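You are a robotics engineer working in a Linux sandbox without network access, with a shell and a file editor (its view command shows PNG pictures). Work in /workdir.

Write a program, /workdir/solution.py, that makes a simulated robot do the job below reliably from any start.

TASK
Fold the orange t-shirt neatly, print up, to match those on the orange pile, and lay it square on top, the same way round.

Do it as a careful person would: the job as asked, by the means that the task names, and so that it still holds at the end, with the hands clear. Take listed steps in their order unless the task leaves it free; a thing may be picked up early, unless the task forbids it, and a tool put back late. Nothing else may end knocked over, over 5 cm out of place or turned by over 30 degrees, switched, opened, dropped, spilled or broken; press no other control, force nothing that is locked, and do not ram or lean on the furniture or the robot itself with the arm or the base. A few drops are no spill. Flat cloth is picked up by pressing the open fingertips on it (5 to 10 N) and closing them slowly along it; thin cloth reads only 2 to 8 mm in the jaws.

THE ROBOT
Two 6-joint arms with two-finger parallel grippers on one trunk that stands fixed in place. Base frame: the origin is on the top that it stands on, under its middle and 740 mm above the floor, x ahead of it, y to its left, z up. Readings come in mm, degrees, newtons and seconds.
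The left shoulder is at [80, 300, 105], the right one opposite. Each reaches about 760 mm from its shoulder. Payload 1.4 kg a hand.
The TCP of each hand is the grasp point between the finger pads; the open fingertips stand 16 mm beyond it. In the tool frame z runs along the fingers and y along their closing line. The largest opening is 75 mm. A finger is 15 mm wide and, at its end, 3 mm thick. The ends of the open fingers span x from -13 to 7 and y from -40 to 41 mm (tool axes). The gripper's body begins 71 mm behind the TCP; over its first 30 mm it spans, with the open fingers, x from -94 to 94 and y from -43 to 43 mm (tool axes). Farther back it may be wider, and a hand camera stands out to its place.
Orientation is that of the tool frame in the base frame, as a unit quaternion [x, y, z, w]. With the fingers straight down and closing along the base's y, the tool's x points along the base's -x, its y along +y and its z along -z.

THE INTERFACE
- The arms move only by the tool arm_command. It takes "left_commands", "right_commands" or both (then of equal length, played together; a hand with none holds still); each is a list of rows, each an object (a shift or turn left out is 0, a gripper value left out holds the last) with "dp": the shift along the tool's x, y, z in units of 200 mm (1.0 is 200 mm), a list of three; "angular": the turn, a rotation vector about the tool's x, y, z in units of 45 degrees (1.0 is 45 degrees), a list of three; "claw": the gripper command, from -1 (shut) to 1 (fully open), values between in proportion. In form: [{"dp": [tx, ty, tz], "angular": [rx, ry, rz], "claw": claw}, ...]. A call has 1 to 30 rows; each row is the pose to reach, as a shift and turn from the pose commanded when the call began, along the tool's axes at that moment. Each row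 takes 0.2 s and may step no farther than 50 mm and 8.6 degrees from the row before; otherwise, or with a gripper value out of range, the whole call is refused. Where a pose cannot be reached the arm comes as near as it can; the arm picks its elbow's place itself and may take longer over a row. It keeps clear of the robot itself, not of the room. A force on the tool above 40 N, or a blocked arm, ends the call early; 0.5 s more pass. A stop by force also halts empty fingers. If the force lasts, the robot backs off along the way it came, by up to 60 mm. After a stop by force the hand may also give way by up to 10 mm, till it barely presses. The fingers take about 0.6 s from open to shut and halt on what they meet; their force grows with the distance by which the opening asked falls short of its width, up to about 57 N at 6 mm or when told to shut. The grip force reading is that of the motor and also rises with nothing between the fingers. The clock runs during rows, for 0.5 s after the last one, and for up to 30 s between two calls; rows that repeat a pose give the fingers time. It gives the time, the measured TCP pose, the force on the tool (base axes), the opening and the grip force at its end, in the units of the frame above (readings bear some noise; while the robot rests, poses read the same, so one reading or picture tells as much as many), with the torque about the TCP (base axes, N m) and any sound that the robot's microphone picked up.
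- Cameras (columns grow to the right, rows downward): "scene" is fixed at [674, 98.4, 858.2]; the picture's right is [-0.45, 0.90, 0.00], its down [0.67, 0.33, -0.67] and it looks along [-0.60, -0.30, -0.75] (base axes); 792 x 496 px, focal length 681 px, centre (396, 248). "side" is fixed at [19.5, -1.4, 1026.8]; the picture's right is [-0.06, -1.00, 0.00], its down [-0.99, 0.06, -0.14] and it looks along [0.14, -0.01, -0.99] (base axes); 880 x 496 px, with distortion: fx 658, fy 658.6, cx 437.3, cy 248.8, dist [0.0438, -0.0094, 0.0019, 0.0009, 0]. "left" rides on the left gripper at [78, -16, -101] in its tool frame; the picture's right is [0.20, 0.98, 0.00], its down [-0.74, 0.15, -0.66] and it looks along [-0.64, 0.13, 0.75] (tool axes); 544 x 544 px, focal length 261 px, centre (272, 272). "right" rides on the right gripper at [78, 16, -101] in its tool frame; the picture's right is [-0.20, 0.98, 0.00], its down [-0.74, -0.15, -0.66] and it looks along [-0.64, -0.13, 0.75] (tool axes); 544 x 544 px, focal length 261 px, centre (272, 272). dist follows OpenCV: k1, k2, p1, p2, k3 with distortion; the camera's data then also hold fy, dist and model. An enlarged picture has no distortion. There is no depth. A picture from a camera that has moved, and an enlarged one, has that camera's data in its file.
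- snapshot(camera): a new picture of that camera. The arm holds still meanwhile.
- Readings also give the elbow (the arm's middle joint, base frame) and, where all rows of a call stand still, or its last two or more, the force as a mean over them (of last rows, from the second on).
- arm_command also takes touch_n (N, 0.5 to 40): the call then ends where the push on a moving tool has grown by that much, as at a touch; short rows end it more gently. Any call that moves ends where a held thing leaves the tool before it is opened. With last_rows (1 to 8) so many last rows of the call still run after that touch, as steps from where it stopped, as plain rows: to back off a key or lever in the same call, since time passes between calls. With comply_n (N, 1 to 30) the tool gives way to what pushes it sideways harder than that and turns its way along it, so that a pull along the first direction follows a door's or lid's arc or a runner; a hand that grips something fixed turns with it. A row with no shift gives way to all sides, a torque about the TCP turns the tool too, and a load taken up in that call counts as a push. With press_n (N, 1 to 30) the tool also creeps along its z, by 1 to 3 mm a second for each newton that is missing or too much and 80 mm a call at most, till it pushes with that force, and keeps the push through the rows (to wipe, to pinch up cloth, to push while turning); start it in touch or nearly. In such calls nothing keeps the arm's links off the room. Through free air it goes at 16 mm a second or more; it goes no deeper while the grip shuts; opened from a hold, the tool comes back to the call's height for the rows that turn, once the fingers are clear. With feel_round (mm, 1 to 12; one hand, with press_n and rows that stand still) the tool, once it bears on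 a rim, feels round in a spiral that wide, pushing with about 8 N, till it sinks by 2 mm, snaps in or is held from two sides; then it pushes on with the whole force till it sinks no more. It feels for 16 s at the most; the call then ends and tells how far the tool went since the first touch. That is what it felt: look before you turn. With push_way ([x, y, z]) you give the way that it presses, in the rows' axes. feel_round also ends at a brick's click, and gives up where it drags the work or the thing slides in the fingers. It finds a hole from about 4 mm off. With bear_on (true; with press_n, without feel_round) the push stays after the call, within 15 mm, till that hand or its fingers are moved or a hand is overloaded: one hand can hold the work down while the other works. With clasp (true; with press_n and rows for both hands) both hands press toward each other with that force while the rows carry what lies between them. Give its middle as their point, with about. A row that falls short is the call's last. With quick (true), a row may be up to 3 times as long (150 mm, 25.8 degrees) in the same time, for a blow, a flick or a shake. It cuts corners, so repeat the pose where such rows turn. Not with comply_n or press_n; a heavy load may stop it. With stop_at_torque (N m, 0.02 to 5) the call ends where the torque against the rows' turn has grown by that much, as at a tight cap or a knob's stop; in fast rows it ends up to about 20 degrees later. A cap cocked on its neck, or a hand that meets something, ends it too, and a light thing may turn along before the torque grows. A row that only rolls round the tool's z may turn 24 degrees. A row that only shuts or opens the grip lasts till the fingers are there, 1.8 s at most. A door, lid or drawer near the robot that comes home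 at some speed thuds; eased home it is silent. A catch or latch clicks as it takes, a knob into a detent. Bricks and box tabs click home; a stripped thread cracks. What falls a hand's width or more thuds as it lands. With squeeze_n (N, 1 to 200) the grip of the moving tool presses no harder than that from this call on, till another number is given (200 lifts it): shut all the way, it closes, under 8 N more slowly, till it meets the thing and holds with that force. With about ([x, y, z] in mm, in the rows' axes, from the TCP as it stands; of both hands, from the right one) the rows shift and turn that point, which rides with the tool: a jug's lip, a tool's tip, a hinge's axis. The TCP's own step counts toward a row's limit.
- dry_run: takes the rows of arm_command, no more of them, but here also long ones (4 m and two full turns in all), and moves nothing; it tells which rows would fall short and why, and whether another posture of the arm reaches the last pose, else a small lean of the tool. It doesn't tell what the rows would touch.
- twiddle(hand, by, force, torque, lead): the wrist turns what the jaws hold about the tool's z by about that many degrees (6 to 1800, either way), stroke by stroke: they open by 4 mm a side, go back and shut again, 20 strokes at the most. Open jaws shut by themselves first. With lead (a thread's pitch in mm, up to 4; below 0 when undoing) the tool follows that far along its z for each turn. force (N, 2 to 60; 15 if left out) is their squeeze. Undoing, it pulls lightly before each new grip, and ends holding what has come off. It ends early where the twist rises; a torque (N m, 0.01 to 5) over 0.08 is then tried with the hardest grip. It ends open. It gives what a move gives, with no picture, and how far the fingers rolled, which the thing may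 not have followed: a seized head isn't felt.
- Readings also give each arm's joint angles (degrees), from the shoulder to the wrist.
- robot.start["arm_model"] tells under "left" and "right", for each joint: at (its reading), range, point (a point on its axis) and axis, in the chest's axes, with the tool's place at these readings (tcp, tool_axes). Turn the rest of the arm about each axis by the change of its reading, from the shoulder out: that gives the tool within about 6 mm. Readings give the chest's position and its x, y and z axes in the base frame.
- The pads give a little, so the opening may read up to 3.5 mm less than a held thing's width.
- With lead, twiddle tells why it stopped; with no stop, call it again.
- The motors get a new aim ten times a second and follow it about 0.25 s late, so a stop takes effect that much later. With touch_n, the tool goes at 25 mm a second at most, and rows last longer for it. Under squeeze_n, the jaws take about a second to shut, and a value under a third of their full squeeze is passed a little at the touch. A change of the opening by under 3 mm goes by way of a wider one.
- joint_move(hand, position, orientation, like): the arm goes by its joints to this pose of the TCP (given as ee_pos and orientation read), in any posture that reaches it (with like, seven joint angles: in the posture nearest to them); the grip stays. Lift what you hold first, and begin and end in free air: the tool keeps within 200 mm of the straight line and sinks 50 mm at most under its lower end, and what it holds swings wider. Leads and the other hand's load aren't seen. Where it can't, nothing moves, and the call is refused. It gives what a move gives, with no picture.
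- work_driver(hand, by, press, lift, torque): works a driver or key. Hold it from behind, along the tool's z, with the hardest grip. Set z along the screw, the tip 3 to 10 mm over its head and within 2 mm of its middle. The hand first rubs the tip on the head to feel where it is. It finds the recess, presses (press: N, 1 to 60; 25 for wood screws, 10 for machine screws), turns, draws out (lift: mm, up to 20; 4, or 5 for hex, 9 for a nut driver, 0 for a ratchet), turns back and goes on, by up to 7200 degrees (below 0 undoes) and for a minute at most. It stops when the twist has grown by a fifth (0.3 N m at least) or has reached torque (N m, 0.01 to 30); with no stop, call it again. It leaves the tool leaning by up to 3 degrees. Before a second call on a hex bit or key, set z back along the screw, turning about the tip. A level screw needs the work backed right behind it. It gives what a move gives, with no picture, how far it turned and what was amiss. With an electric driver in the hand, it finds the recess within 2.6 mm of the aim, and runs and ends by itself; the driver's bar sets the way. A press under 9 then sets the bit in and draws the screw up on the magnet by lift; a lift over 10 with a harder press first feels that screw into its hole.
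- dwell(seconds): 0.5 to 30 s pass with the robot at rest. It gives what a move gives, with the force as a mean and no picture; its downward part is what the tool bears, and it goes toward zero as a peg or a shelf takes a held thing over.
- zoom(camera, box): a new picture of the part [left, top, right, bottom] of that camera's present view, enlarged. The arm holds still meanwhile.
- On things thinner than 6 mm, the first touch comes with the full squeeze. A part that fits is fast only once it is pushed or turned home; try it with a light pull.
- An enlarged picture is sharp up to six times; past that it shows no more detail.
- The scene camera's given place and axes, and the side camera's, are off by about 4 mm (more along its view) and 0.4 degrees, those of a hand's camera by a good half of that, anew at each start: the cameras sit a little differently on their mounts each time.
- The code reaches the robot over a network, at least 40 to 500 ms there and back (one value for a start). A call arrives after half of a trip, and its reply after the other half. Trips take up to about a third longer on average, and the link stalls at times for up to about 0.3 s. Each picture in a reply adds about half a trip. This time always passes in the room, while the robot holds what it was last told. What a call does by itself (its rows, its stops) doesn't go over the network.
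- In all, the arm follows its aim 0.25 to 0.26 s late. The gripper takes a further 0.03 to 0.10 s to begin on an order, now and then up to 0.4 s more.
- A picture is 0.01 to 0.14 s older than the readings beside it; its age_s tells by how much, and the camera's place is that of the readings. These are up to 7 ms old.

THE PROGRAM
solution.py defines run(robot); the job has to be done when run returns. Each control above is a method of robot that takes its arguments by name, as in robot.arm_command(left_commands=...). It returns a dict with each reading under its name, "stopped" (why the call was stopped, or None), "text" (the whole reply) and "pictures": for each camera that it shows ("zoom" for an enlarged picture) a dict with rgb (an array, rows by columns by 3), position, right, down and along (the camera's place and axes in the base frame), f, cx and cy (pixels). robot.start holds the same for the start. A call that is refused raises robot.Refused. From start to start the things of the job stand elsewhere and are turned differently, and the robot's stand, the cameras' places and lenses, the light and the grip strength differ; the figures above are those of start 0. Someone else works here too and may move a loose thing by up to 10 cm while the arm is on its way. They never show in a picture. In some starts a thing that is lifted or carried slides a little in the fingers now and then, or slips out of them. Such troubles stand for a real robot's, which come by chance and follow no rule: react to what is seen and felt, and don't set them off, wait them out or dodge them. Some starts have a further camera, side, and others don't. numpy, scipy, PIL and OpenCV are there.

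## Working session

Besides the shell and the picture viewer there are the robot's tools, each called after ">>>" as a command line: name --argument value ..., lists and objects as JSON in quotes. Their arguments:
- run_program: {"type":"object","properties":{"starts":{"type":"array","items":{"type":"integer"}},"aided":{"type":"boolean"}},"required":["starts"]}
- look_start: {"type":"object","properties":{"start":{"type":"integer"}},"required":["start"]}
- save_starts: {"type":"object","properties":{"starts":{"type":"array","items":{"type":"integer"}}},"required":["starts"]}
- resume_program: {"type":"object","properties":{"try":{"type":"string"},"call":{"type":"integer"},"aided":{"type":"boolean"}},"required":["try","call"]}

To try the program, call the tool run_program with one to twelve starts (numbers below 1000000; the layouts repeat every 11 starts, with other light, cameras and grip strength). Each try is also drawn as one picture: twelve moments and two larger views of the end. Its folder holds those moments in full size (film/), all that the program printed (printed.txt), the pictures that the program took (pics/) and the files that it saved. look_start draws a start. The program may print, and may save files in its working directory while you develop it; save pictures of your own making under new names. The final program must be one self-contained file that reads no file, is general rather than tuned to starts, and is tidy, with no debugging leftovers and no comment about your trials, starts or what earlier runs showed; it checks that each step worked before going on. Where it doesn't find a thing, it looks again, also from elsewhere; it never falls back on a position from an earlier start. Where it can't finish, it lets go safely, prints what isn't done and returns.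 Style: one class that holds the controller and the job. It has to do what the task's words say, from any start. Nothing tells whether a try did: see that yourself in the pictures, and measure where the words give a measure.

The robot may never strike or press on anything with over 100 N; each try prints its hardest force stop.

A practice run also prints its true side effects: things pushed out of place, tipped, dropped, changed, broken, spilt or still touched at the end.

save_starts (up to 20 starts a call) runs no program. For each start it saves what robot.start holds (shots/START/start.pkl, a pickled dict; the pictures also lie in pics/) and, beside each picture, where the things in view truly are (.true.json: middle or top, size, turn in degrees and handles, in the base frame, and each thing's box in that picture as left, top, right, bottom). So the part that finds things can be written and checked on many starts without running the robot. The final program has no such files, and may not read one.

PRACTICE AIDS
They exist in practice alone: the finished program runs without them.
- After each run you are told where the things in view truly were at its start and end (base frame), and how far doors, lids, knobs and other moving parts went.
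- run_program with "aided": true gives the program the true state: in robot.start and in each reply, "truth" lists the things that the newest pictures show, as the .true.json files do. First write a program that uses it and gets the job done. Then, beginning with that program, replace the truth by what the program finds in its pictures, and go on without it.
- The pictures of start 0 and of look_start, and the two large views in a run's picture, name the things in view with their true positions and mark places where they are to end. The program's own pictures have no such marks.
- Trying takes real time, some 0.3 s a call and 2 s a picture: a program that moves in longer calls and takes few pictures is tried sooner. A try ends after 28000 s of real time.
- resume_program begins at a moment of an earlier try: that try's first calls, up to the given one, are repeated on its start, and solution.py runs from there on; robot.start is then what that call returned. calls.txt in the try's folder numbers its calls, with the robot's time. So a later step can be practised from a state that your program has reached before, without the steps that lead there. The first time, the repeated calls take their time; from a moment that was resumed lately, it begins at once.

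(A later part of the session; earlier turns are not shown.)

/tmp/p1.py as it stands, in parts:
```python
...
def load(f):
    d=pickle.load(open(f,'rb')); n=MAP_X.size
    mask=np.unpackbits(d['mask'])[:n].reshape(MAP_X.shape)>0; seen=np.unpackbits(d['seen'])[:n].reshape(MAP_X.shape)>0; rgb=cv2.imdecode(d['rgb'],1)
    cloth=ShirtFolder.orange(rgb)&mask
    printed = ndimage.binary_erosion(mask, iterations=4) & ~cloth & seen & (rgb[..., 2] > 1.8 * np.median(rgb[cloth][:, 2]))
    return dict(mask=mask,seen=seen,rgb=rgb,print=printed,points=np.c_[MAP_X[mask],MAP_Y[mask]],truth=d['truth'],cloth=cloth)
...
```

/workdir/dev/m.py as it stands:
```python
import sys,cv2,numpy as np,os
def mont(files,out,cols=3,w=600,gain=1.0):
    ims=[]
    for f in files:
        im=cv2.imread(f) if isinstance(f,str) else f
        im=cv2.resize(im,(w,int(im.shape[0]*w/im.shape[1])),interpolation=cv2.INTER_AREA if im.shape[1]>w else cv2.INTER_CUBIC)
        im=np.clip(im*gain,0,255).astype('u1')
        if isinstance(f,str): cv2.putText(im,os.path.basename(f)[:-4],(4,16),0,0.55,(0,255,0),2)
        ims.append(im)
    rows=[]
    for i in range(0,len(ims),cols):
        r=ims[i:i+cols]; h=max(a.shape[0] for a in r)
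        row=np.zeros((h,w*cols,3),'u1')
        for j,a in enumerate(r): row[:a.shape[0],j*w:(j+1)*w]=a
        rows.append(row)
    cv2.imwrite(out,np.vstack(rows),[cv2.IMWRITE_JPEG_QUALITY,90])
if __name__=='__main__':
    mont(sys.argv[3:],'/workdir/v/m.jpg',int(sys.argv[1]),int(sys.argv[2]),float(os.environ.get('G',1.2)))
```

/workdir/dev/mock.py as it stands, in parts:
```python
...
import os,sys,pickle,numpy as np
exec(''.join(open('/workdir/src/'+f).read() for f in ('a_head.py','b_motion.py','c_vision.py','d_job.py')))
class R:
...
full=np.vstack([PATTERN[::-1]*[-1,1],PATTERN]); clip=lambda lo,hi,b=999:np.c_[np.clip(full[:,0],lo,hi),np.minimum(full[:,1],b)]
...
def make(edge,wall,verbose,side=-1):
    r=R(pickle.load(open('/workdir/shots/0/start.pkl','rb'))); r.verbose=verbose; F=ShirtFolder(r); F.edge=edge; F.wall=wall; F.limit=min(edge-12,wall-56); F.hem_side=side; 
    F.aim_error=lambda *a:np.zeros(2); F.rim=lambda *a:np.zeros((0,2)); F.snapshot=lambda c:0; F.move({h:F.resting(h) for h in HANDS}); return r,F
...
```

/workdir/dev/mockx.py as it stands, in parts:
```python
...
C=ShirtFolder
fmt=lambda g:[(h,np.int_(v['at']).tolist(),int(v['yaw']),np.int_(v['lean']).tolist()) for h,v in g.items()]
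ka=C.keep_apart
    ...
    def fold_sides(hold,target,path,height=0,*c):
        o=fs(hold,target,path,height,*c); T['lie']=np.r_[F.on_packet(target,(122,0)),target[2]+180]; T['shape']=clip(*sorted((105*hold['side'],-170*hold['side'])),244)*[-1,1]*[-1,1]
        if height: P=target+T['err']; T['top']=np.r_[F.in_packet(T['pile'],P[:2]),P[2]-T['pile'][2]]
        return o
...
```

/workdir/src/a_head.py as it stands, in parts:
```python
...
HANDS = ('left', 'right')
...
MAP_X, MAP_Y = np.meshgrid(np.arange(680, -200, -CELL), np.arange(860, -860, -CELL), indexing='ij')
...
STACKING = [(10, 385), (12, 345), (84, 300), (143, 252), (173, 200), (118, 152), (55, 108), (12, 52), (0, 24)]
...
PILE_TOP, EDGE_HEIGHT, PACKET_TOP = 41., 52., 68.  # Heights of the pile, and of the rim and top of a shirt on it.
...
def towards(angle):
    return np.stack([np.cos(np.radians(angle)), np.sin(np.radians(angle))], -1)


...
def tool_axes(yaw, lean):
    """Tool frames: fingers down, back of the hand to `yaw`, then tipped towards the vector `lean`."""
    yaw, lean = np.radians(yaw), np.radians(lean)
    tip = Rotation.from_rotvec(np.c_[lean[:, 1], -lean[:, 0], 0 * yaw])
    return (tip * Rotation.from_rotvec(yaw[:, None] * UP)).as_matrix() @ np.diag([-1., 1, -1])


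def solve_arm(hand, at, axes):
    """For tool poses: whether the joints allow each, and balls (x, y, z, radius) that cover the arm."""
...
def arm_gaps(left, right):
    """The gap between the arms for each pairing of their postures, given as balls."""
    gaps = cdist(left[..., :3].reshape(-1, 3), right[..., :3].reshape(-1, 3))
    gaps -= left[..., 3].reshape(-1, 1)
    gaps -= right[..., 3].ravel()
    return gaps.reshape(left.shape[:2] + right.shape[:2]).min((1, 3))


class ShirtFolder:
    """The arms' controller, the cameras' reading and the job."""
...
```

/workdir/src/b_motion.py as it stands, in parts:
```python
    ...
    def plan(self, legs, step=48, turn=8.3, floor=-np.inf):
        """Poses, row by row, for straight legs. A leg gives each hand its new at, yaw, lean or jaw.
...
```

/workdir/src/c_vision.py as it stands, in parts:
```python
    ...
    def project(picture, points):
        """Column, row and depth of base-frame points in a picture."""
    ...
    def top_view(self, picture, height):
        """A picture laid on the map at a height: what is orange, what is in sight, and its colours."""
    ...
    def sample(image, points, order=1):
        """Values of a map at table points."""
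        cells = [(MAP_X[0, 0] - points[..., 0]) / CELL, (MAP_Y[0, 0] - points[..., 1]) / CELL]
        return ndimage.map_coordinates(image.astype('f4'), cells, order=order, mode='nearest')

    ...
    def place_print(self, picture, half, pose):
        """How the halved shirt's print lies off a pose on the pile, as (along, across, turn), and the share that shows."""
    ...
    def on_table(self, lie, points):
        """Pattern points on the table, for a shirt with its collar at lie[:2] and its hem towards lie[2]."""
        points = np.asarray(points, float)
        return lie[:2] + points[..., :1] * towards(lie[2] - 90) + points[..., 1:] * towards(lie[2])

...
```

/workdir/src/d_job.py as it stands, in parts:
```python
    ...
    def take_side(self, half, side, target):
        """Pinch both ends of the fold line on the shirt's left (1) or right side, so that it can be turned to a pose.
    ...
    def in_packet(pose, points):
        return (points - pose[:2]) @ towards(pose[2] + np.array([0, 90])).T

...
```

View /workdir/v/m.jpg

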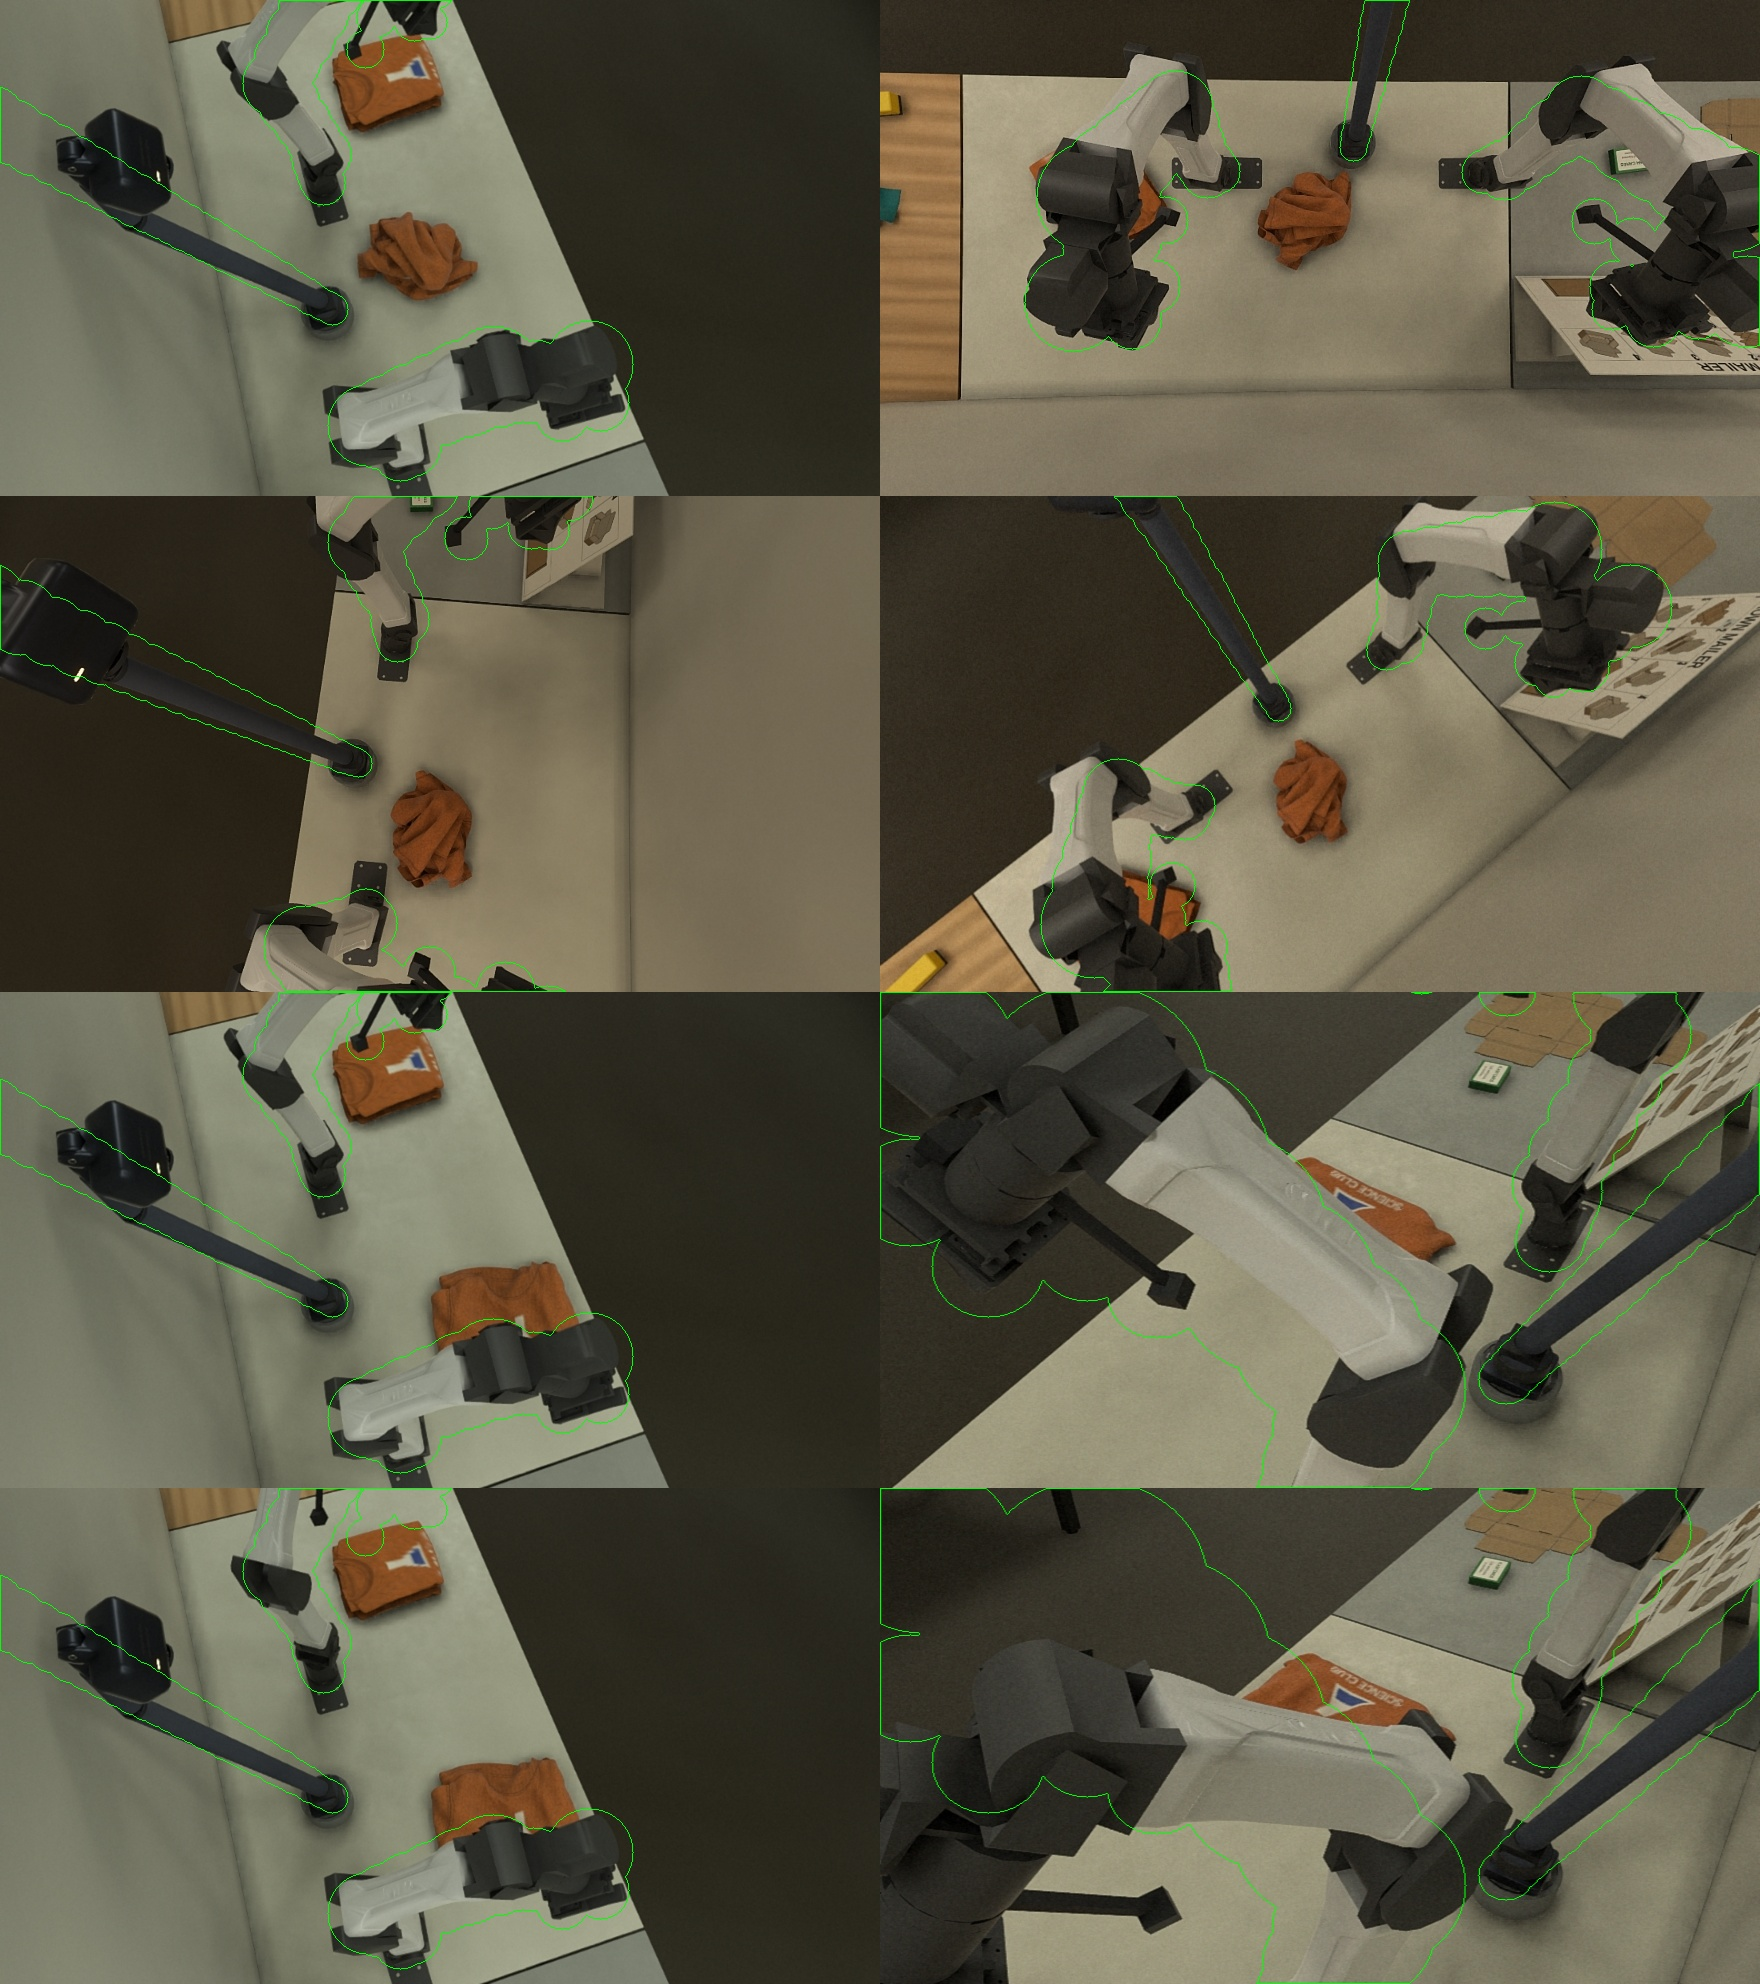

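```bash
cd /workdir; grep -B3 -A3 "NOTE lie" runs/039_start76/log.txt | head -5; grep "read " runs/039_start76/log.txt | sed -n '9,12p'; cat > /tmp/dbg.py <<'EOF'
import os
os.environ['ONLY']=''
exec(open('/workdir/dev/mockx.py').read())
bp=C.best_pair; VERB=[1]
def best_pair(s,ways,*a):
    o=bp(s,ways,*a)
    if VERB[0] and sys._getframe(1).f_code.co_name=='keep_apart': print('     ',{h:len(w) for h,w in ways.items()},round(o[0],1),o[1] and fmt(o[1]), '' if o[1] else sys._getframe(1).f_locals['stop'])
    return o
C.best_pair=best_pair
r,F=make(600,600,False); F.hem_side=F.pile_side=-1
lie=np.array([358,220.6,276.8]); half=dict(view=None,pose=np.r_[F.on_table(lie,(0,98)),96.8],length=243,flask=65)
t=np.array([330,-205,38.6])
F.fold_sides(F.take_side(half,1,t),t,STACKING,41)
EOF
python3 /tmp/dbg.py 2>&1 | cut -c1-200 | tail -22
cat > dev/mm.py <<'EOF'
# rectified views of the misfit checks
import sys,pickle,numpy as np,cv2
exec(''.join(open('/workdir/src/'+f).read() for f in ('a_head.py','b_motion.py','c_vision.py','d_job.py')))
out=[]
for f in sys.argv[1:]:
    d=pickle.load(open(f,'rb')); s=ShirtFolder.__new__(ShirtFolder); T=d['target']; p=d['pics'][0]
    a,b=np.mgrid[170:-170:-.85,170:-170:-.85]; P=T[:2]+a[...,None]*towards(T[2])+b[...,None]*towards(T[2]+90)
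    u,v,_=s.project(p,np.dstack([P,np.full(a.shape,EDGE_HEIGHT)])); im=cv2.remap(np.ascontiguousarray(p['rgb'][...,::-1]),u.astype('f4')-.5,v.astype('f4')-.5,cv2.INTER_CUBIC)
    im=np.clip(im*1.4,0,255).astype('u1')
    for m,c in((0,(0,255,0)),(15,(255,255,0))): cv2.rectangle(im,(int((170-107.5-m)/.85),int((170-122-m)/.85)),(int((170+107.5+m)/.85),int((170+122+m)/.85)),c,1)
    cv2.putText(im,f[-16:-4],(3,14),0,.5,(0,255,255),1); out.append(im)
n=4; out+=[out[0]*0]*(-len(out)%n)
cv2.imwrite('/workdir/v/m.jpg',np.vstack([np.hstack(out[i:i+n]) for i in range(0,len(out),n)]))
EOF
F=""; for s in 65 66 67 68 71 72 73 74 75; do F="$F $(ls runs/039_start$s/m*.pkl | tail -1)"; done; python3 dev/mm.py $F runs/039_start66/m*.pkl $(ls runs/039_start74/m*.pkl | tail -2|head -1) $(ls runs/039_start71/m*.pkl | head -1)
```

```text
   read [270.3, -246.6] 38.6 39336
   read [268.8, -251.5] 39.4 45868
   read [276.0, -245.6] 39.4 48140
   read [269.4, -244.5] 35.9 38928
      {'left': 85, 'right': 108} 0.5 [('left', [334, 205, 200], -83, [2, -24]), ('right', [356, 11, 200], 96, [2, 24])] 
      {'left': 50, 'right': 77} 1.0 [('left', [350, 208, 260], -83, [14, -29]), ('right', [372, 13, 260], 96, [14, 29])] 
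      {'left': 63, 'right': 79} 1.3 [('left', [347, 207, 319], -83, [26, -24]), ('right', [369, 12, 318], 96, [26, 34])] 
      {'left': 67, 'right': 83} 1.8 [('left', [345, 206, 373], -83, [38, -19]), ('right', [369, 10, 371], 96, [31, 46])] 
      {'left': 65, 'right': 86} 2.5 [('left', [343, 206, 433], -83, [50, -19]), ('right', [367, 10, 430], 96, [43, 51])] 
      {'left': 107, 'right': 156} 2.0 [('left', [345, 162, 433], -92, [50, -19]), ('right', [337, -35, 431], 87, [43, 46])] 
      {'left': 115, 'right': 150} 2.0 [('left', [346, 116, 432], -102, [50, -24]), ('right', [306, -78, 431], 77, [43, 41])] 
      {'left': 123, 'right': 139} 1.9 [('left', [347, 68, 432], -112, [50, -29]), ('right', [276, -119, 432], 67, [43, 36])] 
      {'left': 123, 'right': 111} 2.1 [('left', [347, 18, 431], -122, [50, -34]), ('right', [247, -157, 431], 58, [43, 41])] 
      {'left': 115, 'right': 83} 2.4 [('left', [347, -34, 431], -131, [50, -39]), ('right', [218, -192, 431], 48, [48, 41])] 
      {'left': 108, 'right': 4} 2.9 [('left', [345, -89, 430], -141, [50, -44]), ('right', [191, -224, 429], 38, [60, 36])] 
      {'left': 153, 'right': 16} 2.3 [('left', [347, -91, 391], -141, [45, -39]), ('right', [192, -225, 391], 38, [55, 31])] 
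      {'left': 115, 'right': 89} 2.0 [('left', [392, -147, 346], -141, [45, -39]), ('right', [238, -280, 347], 38, [50, 26])] 
      {'left': 105, 'right': 123} 1.9 [('left', [429, -192, 298], -141, [45, -44]), ('right', [275, -326, 300], 38, [45, 21])] 
      {'left': 129, 'right': 162} 1.7 [('left', [448, -216, 246], -141, [40, -44]), ('right', [295, -349, 249], 38, [40, 21])] 
      {'left': 187, 'right': 173} 1.4 [('left', [415, -173, 200], -141, [28, -39]), ('right', [261, -306, 201], 38, [35, 21])] 
      {'left': 214, 'right': 58} 1.1 [('left', [378, -124, 158], -141, [16, -34]), ('right', [224, -257, 159], 38, [23, 21])] 
      {'left': 221, 'right': 30} 2.0 [('left', [354, -90, 102], -141, [4, -39]), ('right', [201, -222, 104], 48, [2, 9])] 
      {'left': 213, 'right': 82} 1.3 [('left', [347, -80, 73], -141, [0, -44]), ('right', [196, -213, 76], 48, [-9, 14])] 
      {'left': 205, 'right': 83} 1.3 [('left', [336, -64, 73], -141, [-5, -44]), ('right', [186, -197, 75], 38, [-21, 14])] 
      {'left': 209, 'right': 87} 0.9 [('left', [320, -45, 91], -141, [-5, -44]), ('right', [170, -178, 94], 38, [-16, 14])] 
   ka 23 gap 61 lean [67, 70] [('left', [320, -45, 91], -141, [-5, -44]), ('right', [170, -178, 94], 38, [-16, 14])]
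```

View /workdir/v/m.jpg

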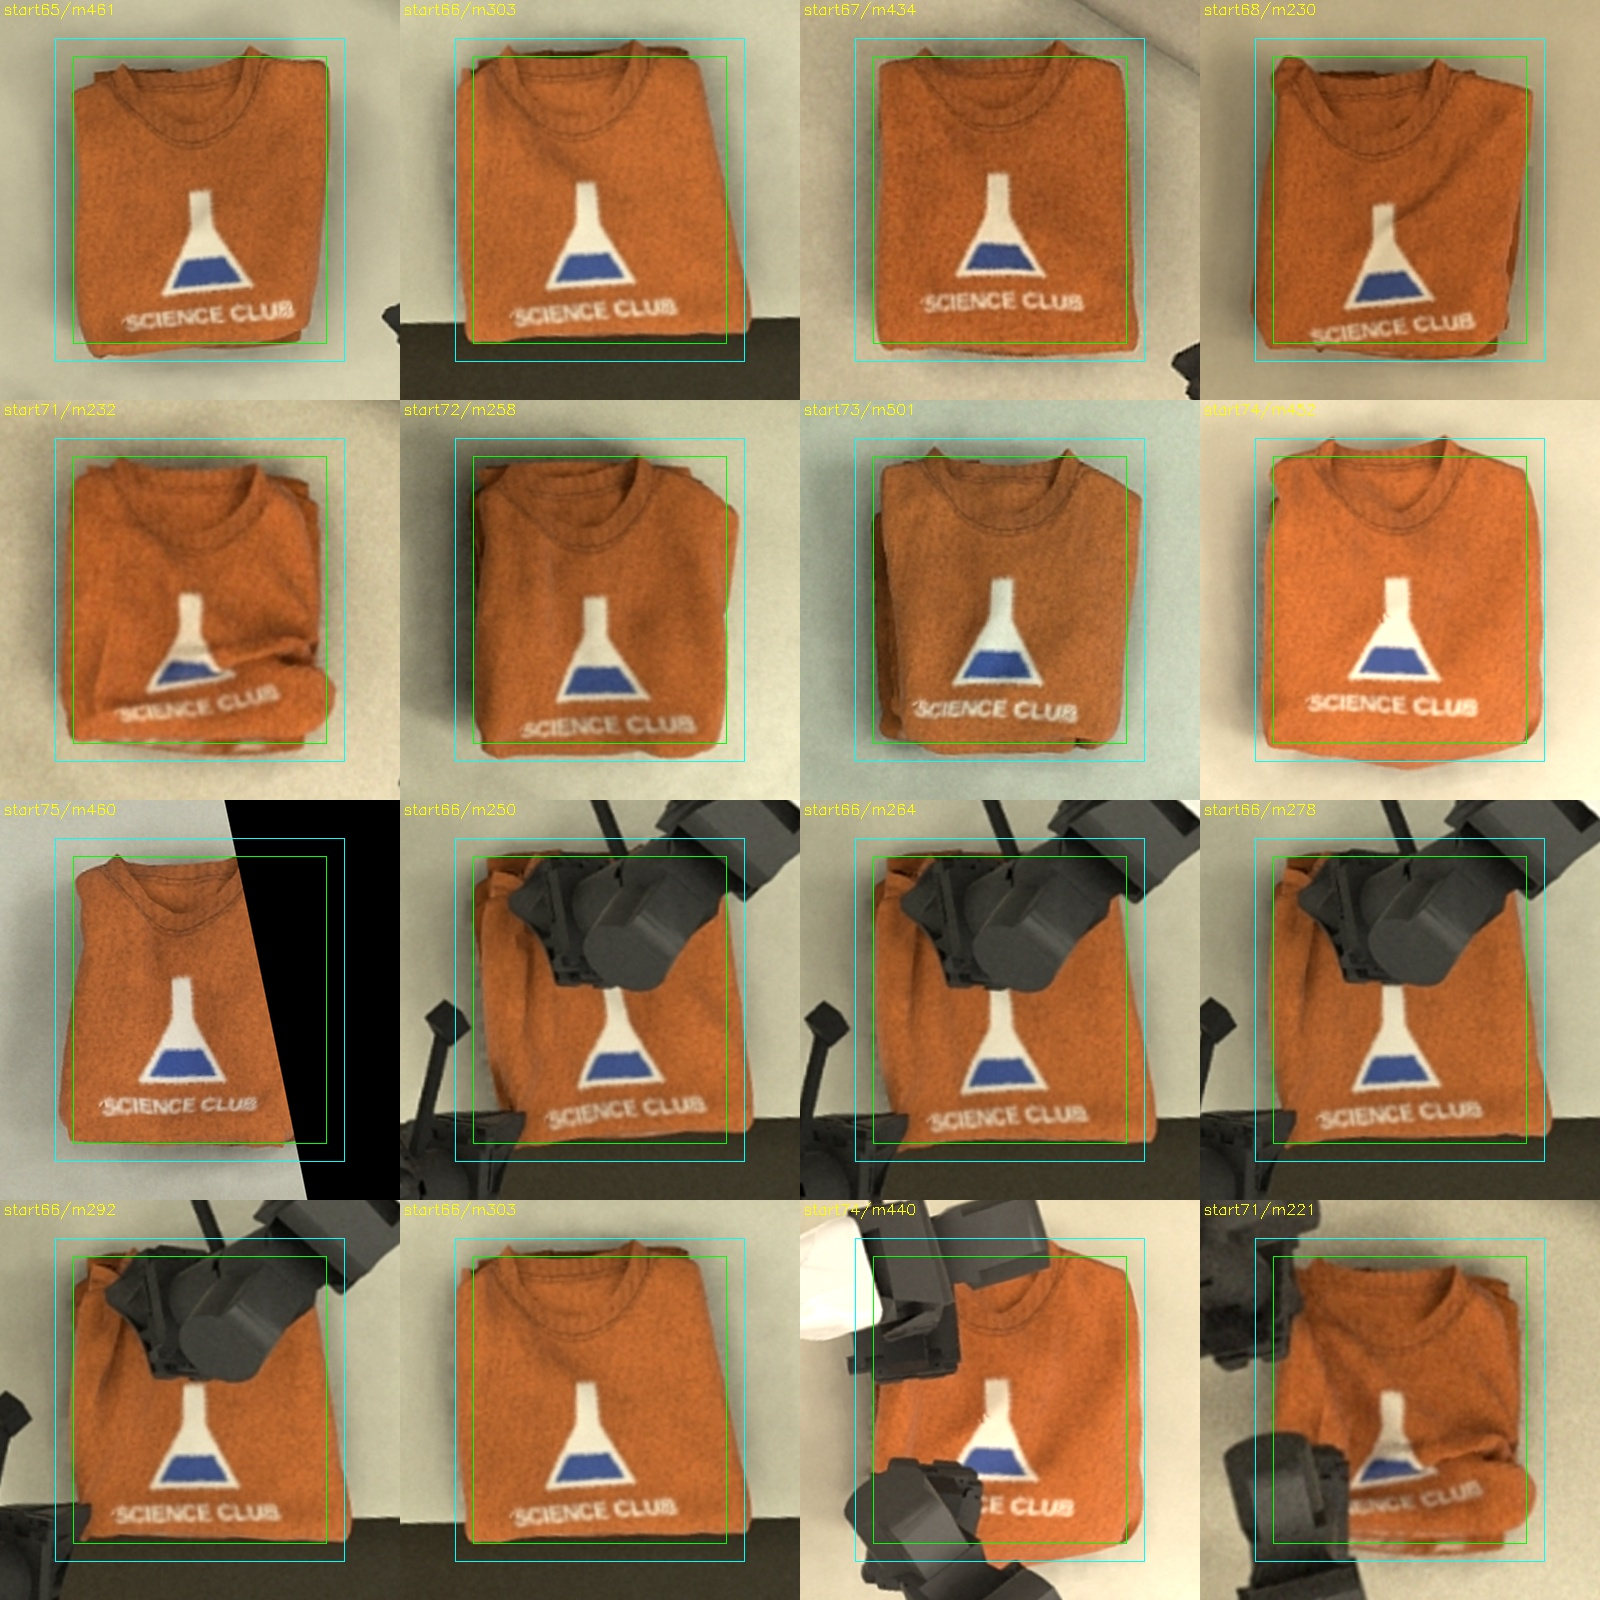

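```bash
cd /workdir; cat > dev/fmap.py <<'EOF'
import os
os.environ['ONLY']=''
exec(open('/workdir/dev/mockx.py').read())
C.keep_apart=ka; C.pinch=pi
class Done(Exception): pass
def ka2(s,stops):
    o=ka(s,stops); B={h:solve_arm(h,np.array([g[h]['at'] for g in o]),tool_axes(np.array([g[h]['yaw'] for g in o]),np.array([g[h]['lean'] for g in o])))[1] for h in HANDS}
    s.plan(o); raise Done(int(np.diag(arm_gaps(B['left'],B['right'])).min()))
C.keep_apart=ka2
for spec in sys.argv[1:]:
    wall,side,hd=map(float,spec.split(',')); side=int(side)
    r,F=make(wall,wall if wall>540 else np.inf,False); F.pile_side=side; F.hem_side=-1
    half=dict(view=None,pose=np.array([356,-side*135,90.]),length=243,flask=65)
    hold=F.take_side(half,1,np.array([335,side*170,hd]))
    print('==',spec,' x 290..410')
    for y in (125,150,175,200,225):
        row=[]
        for x in range(290,411,20):
            try: F.fold_sides(hold,np.array([x,side*y,hd]),STACKING,41)
            except Done as e: row.append('%3d'%e.args[0])
            except RuntimeError as e: row.append('  -' if 'pass' in str(e) else '  x')
        print(y,*row)
EOF
python3 dev/fmap.py 600,-1,40 600,-1,30 550,-1,30 600,-1,15 > /tmp/f1.txt 2>&1 & python3 dev/fmap.py 600,-1,0 600,-1,-15 600,-1,-25 450,1,180 > /tmp/f2.txt 2>&1; wait; paste /tmp/f1.txt /tmp/f2.txt | expand -t 40; F=""; for s in 65 66 67 68 69 71 72 73 74 75 76; do F="$F $(ls runs/039_start$s/v*measure.png | tail -3 | head -2)"; done; G=1.4 python3 dev/m.py 6 330 $F
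```

```text
== 600,-1,40  x 290..410                == 600,-1,0  x 290..410
125  73  73  73  73  73  73  72         125  55  60  57  51  56  54  57
150  65  67  62  73  72  73  68         150  62  57  54  58  58  53  56
175   -  59  59  65  67  73  73         175  60  65  54  57  55  54  53
200   -   -  69  67  68  68  69         200  58  57  53  53  56  54  52
225   -   -   -  71  68  73  71         225  68  61  54  56  63  60  54
== 600,-1,30  x 290..410                == 600,-1,-15  x 290..410
125  70  69  70  70  70  65  65         125  60  54  55  54  56  52  52
150  69  70  65  70  70  70  73         150  56  55  55  58  56  51  51
175  60  70  69  71  73  68  73         175  55  56  58  56  57  56  48
200   -  59  67  67  73  73  64         200   x  57  56  57  57  49  50
225   -   -  63  65  64  71  71         225   -  58  55  56  57  51  52
== 550,-1,30  x 290..410                == 600,-1,-25  x 290..410
125  70  69  70  70  70  65   -         125  58  54  53  53  48  47  47
150  69  70  65  70  70  70   -         150  54  50  55  50  50  47  47
175  60  70  69  71  73  68   -         175  54  57  56  50  52  47  54
200   -  59  67  67  73  73   -         200  52  55  55  47  54  47  51
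225   -   -  63  65  64  71   -         225   -  47  55  47  47  47  49
== 600,-1,15  x 290..410                == 450,1,180  x 290..410
125  63  69  70  65  62  61  62         125  60  61  58  62  60  57  56
150  68  68  68  68  63  63  65         150  62  67  57  62  58  58  62
175  64  66  66  60  69  70  64         175  62  57  59  58  58  67  57
200  65  67  67  68  70  67  67         200  58  62  61  58  56  57  56
225   -  64  63  69  67  66  62         225  62  65  58  65  57  54   -
```

View /workdir/v/m.jpg

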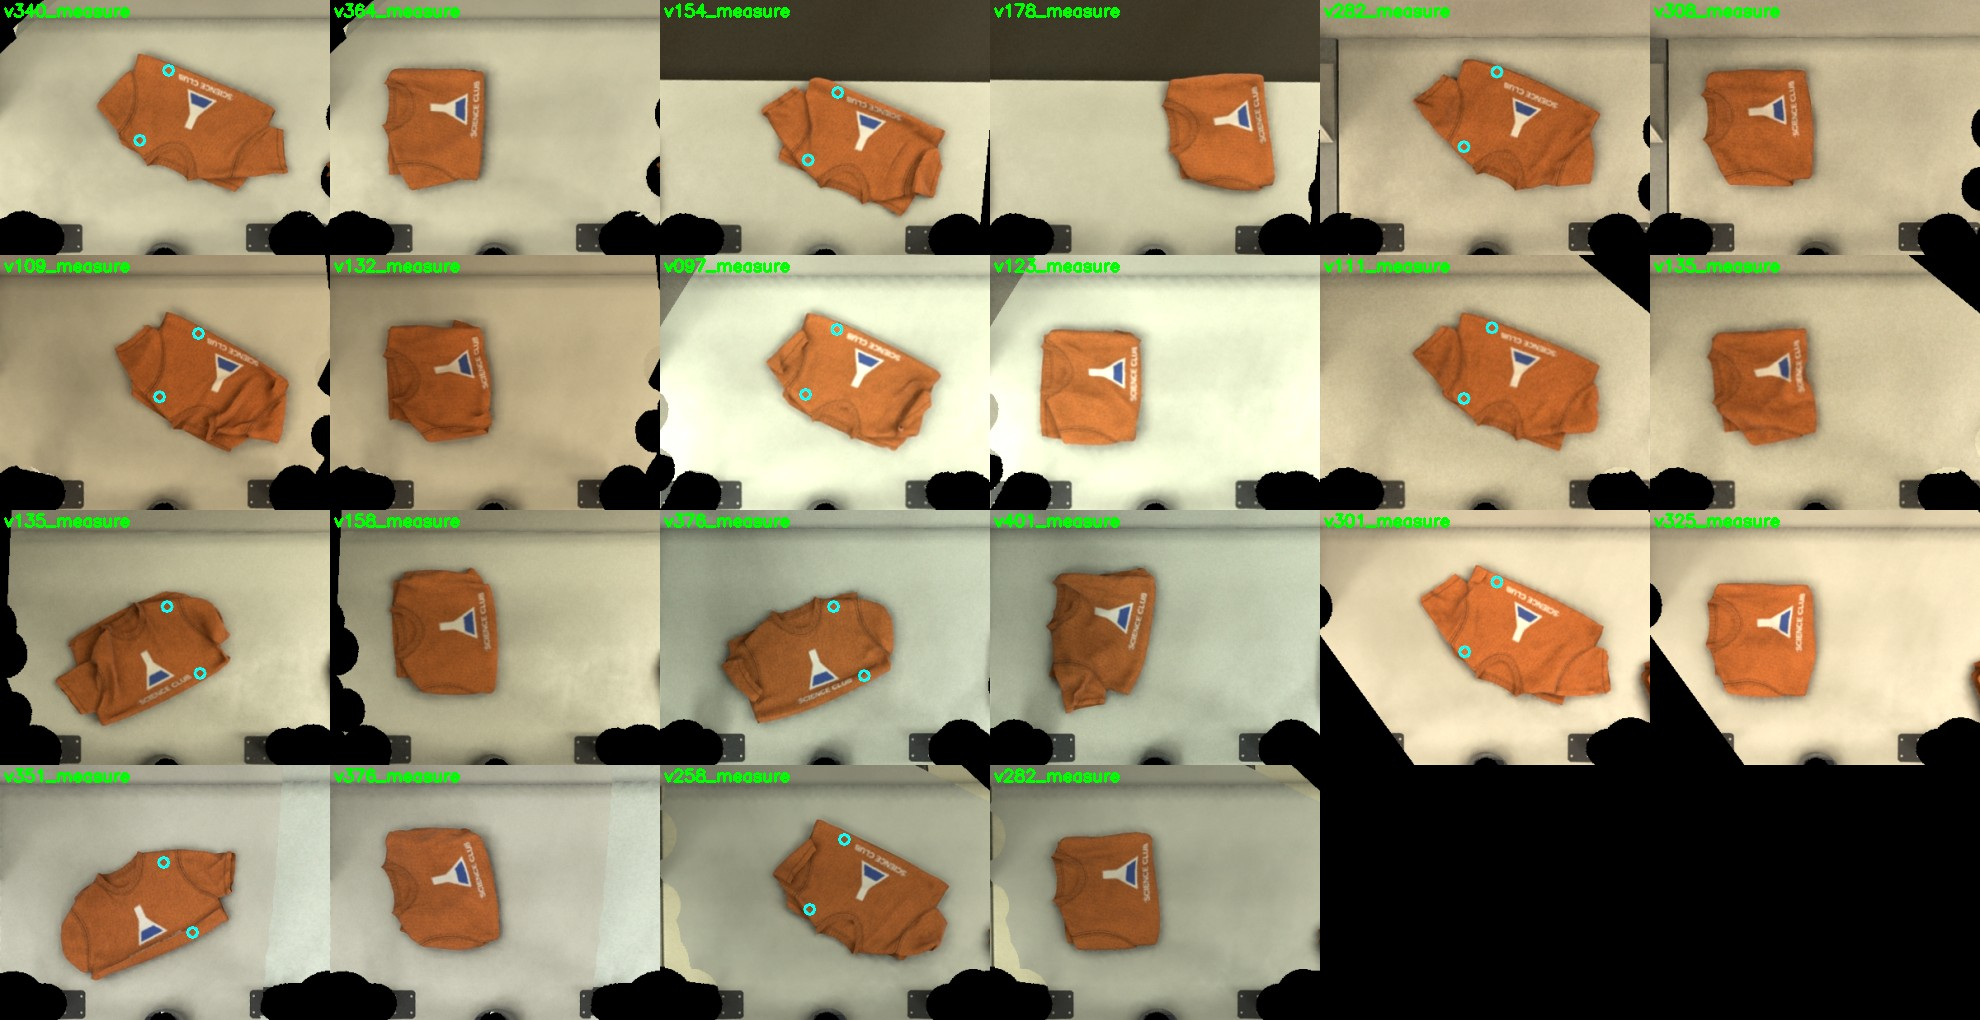

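```bash
cd /workdir; cat > dev/crease.py <<'EOF'
import sys,pickle,numpy as np,cv2
exec(''.join(open('/workdir/src/'+f).read() for f in ('a_head.py','b_motion.py','c_vision.py','d_job.py')))
out=[]
for f in sys.argv[1:]:
    d=pickle.load(open(f,'rb')); s=ShirtFolder.__new__(ShirtFolder); s.pose=lambda h:d['pose'][h]; T=d['target']; p=d['pics'][0]
    off,share=s.place_print(p,d['half'],T)
    cloth,seen,rgb=s.top_view(p,PACKET_TOP)
    along,across=np.moveaxis(s.in_packet(T,np.dstack([MAP_X,MAP_Y])),-1,0)
    area=ndimage.binary_erosion(cloth,iterations=4)&(along<45)&(along>-105)&(np.abs(across)<88)
    shade=np.log(rgb[...,0]+4.); 
    sh=ndimage.gaussian_filter(shade,.8)
    dark=ndimage.grey_closing(sh,size=9)-sh
    dark=np.minimum(dark,ndimage.median_filter(sh,15)-sh)
    print(f[-16:-4],'share %.2f'%share,'area',area.sum(),[int((area&(dark>t)).sum()) for t in(.08,.12,.16,.2,.25)],round(dark[area].max(),2))
    a,b=np.mgrid[130:-130:-1.,130:-130:-1.]; P=T[:2]+a[...,None]*towards(T[2])+b[...,None]*towards(T[2]+90)
    im=np.clip(rgb[...,::-1]*1.3,0,255); im[area&(dark>.12)]=(255,0,0); im=np.dstack([s.sample(im[...,k],P) for k in range(3)]).astype('u1'); cv2.putText(im,f[-11:-4],(3,14),0,.5,(0,255,255),1); out.append(im)
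n=7; out+=[out[0]*0]*(-len(out)%n)
cv2.imwrite('/workdir/v/m.jpg',np.vstack([np.hstack(out[i:i+n]) for i in range(0,len(out),n)]))
EOF
python3 dev/crease.py runs/039_start*/m*.pkl
```

```text
start65/m436 share -0.01 area 1768 [9, 0, 0, 0, 0] 0.09
start65/m450 share -0.01 area 1780 [57, 3, 0, 0, 0] 0.14
start65/m461 share 0.83 area 4461 [2, 0, 0, 0, 0] 0.09
start66/m250 share 0.81 area 3207 [155, 103, 56, 31, 8] 0.29
start66/m264 share 0.87 area 3381 [158, 98, 67, 35, 12] 0.3
start66/m278 share 0.87 area 3436 [159, 102, 71, 45, 18] 0.31
start66/m292 share 0.89 area 3471 [132, 82, 55, 26, 0] 0.25
start66/m303 share 0.87 area 4277 [5, 0, 0, 0, 0] 0.09
start67/m394 share 0.82 area 3737 [17, 7, 0, 0, 0] 0.15
start67/m408 share 0.83 area 3827 [2, 0, 0, 0, 0] 0.09
start67/m422 share 0.81 area 3972 [1, 0, 0, 0, 0] 0.08
start67/m434 share 0.82 area 4490 [1, 0, 0, 0, 0] 0.08
start68/m219 share 0.69 area 4407 [208, 99, 50, 8, 0] 0.24
start68/m230 share 0.85 area 4992 [141, 60, 13, 0, 0] 0.2
start71/m221 share 0.50 area 4147 [339, 141, 88, 54, 29] 0.6
start71/m232 share 0.57 area 4722 [342, 160, 98, 57, 46] 0.6
start72/m232 share 0.54 area 3827 [78, 11, 0, 0, 0] 0.15
start72/m246 share 0.49 area 4035 [26, 0, 0, 0, 0] 0.1
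start72/m258 share 0.86 area 4596 [28, 0, 0, 0, 0] 0.11
start73/m474 share 0.31 area 3277 [149, 108, 79, 57, 37] 0.34
start73/m488 share 0.34 area 4064 [62, 22, 4, 0, 0] 0.18
start73/m501 share 0.83 area 4233 [34, 14, 5, 1, 0] 0.23
start74/m398 share 0.72 area 3123 [0, 0, 0, 0, 0] 0.06
start74/m412 share 0.73 area 3316 [0, 0, 0, 0, 0] 0.07
start74/m426 share 0.69 area 3530 [6, 0, 0, 0, 0] 0.09
start74/m440 share 0.69 area 3586 [23, 0, 0, 0, 0] 0.11
start74/m452 share 0.85 area 4297 [0, 0, 0, 0, 0] 0.06
start75/m449 share 0.66 area 2764 [183, 84, 42, 15, 2] 0.25
start75/m460 share 0.78 area 3108 [13, 0, 0, 0, 0] 0.12
```

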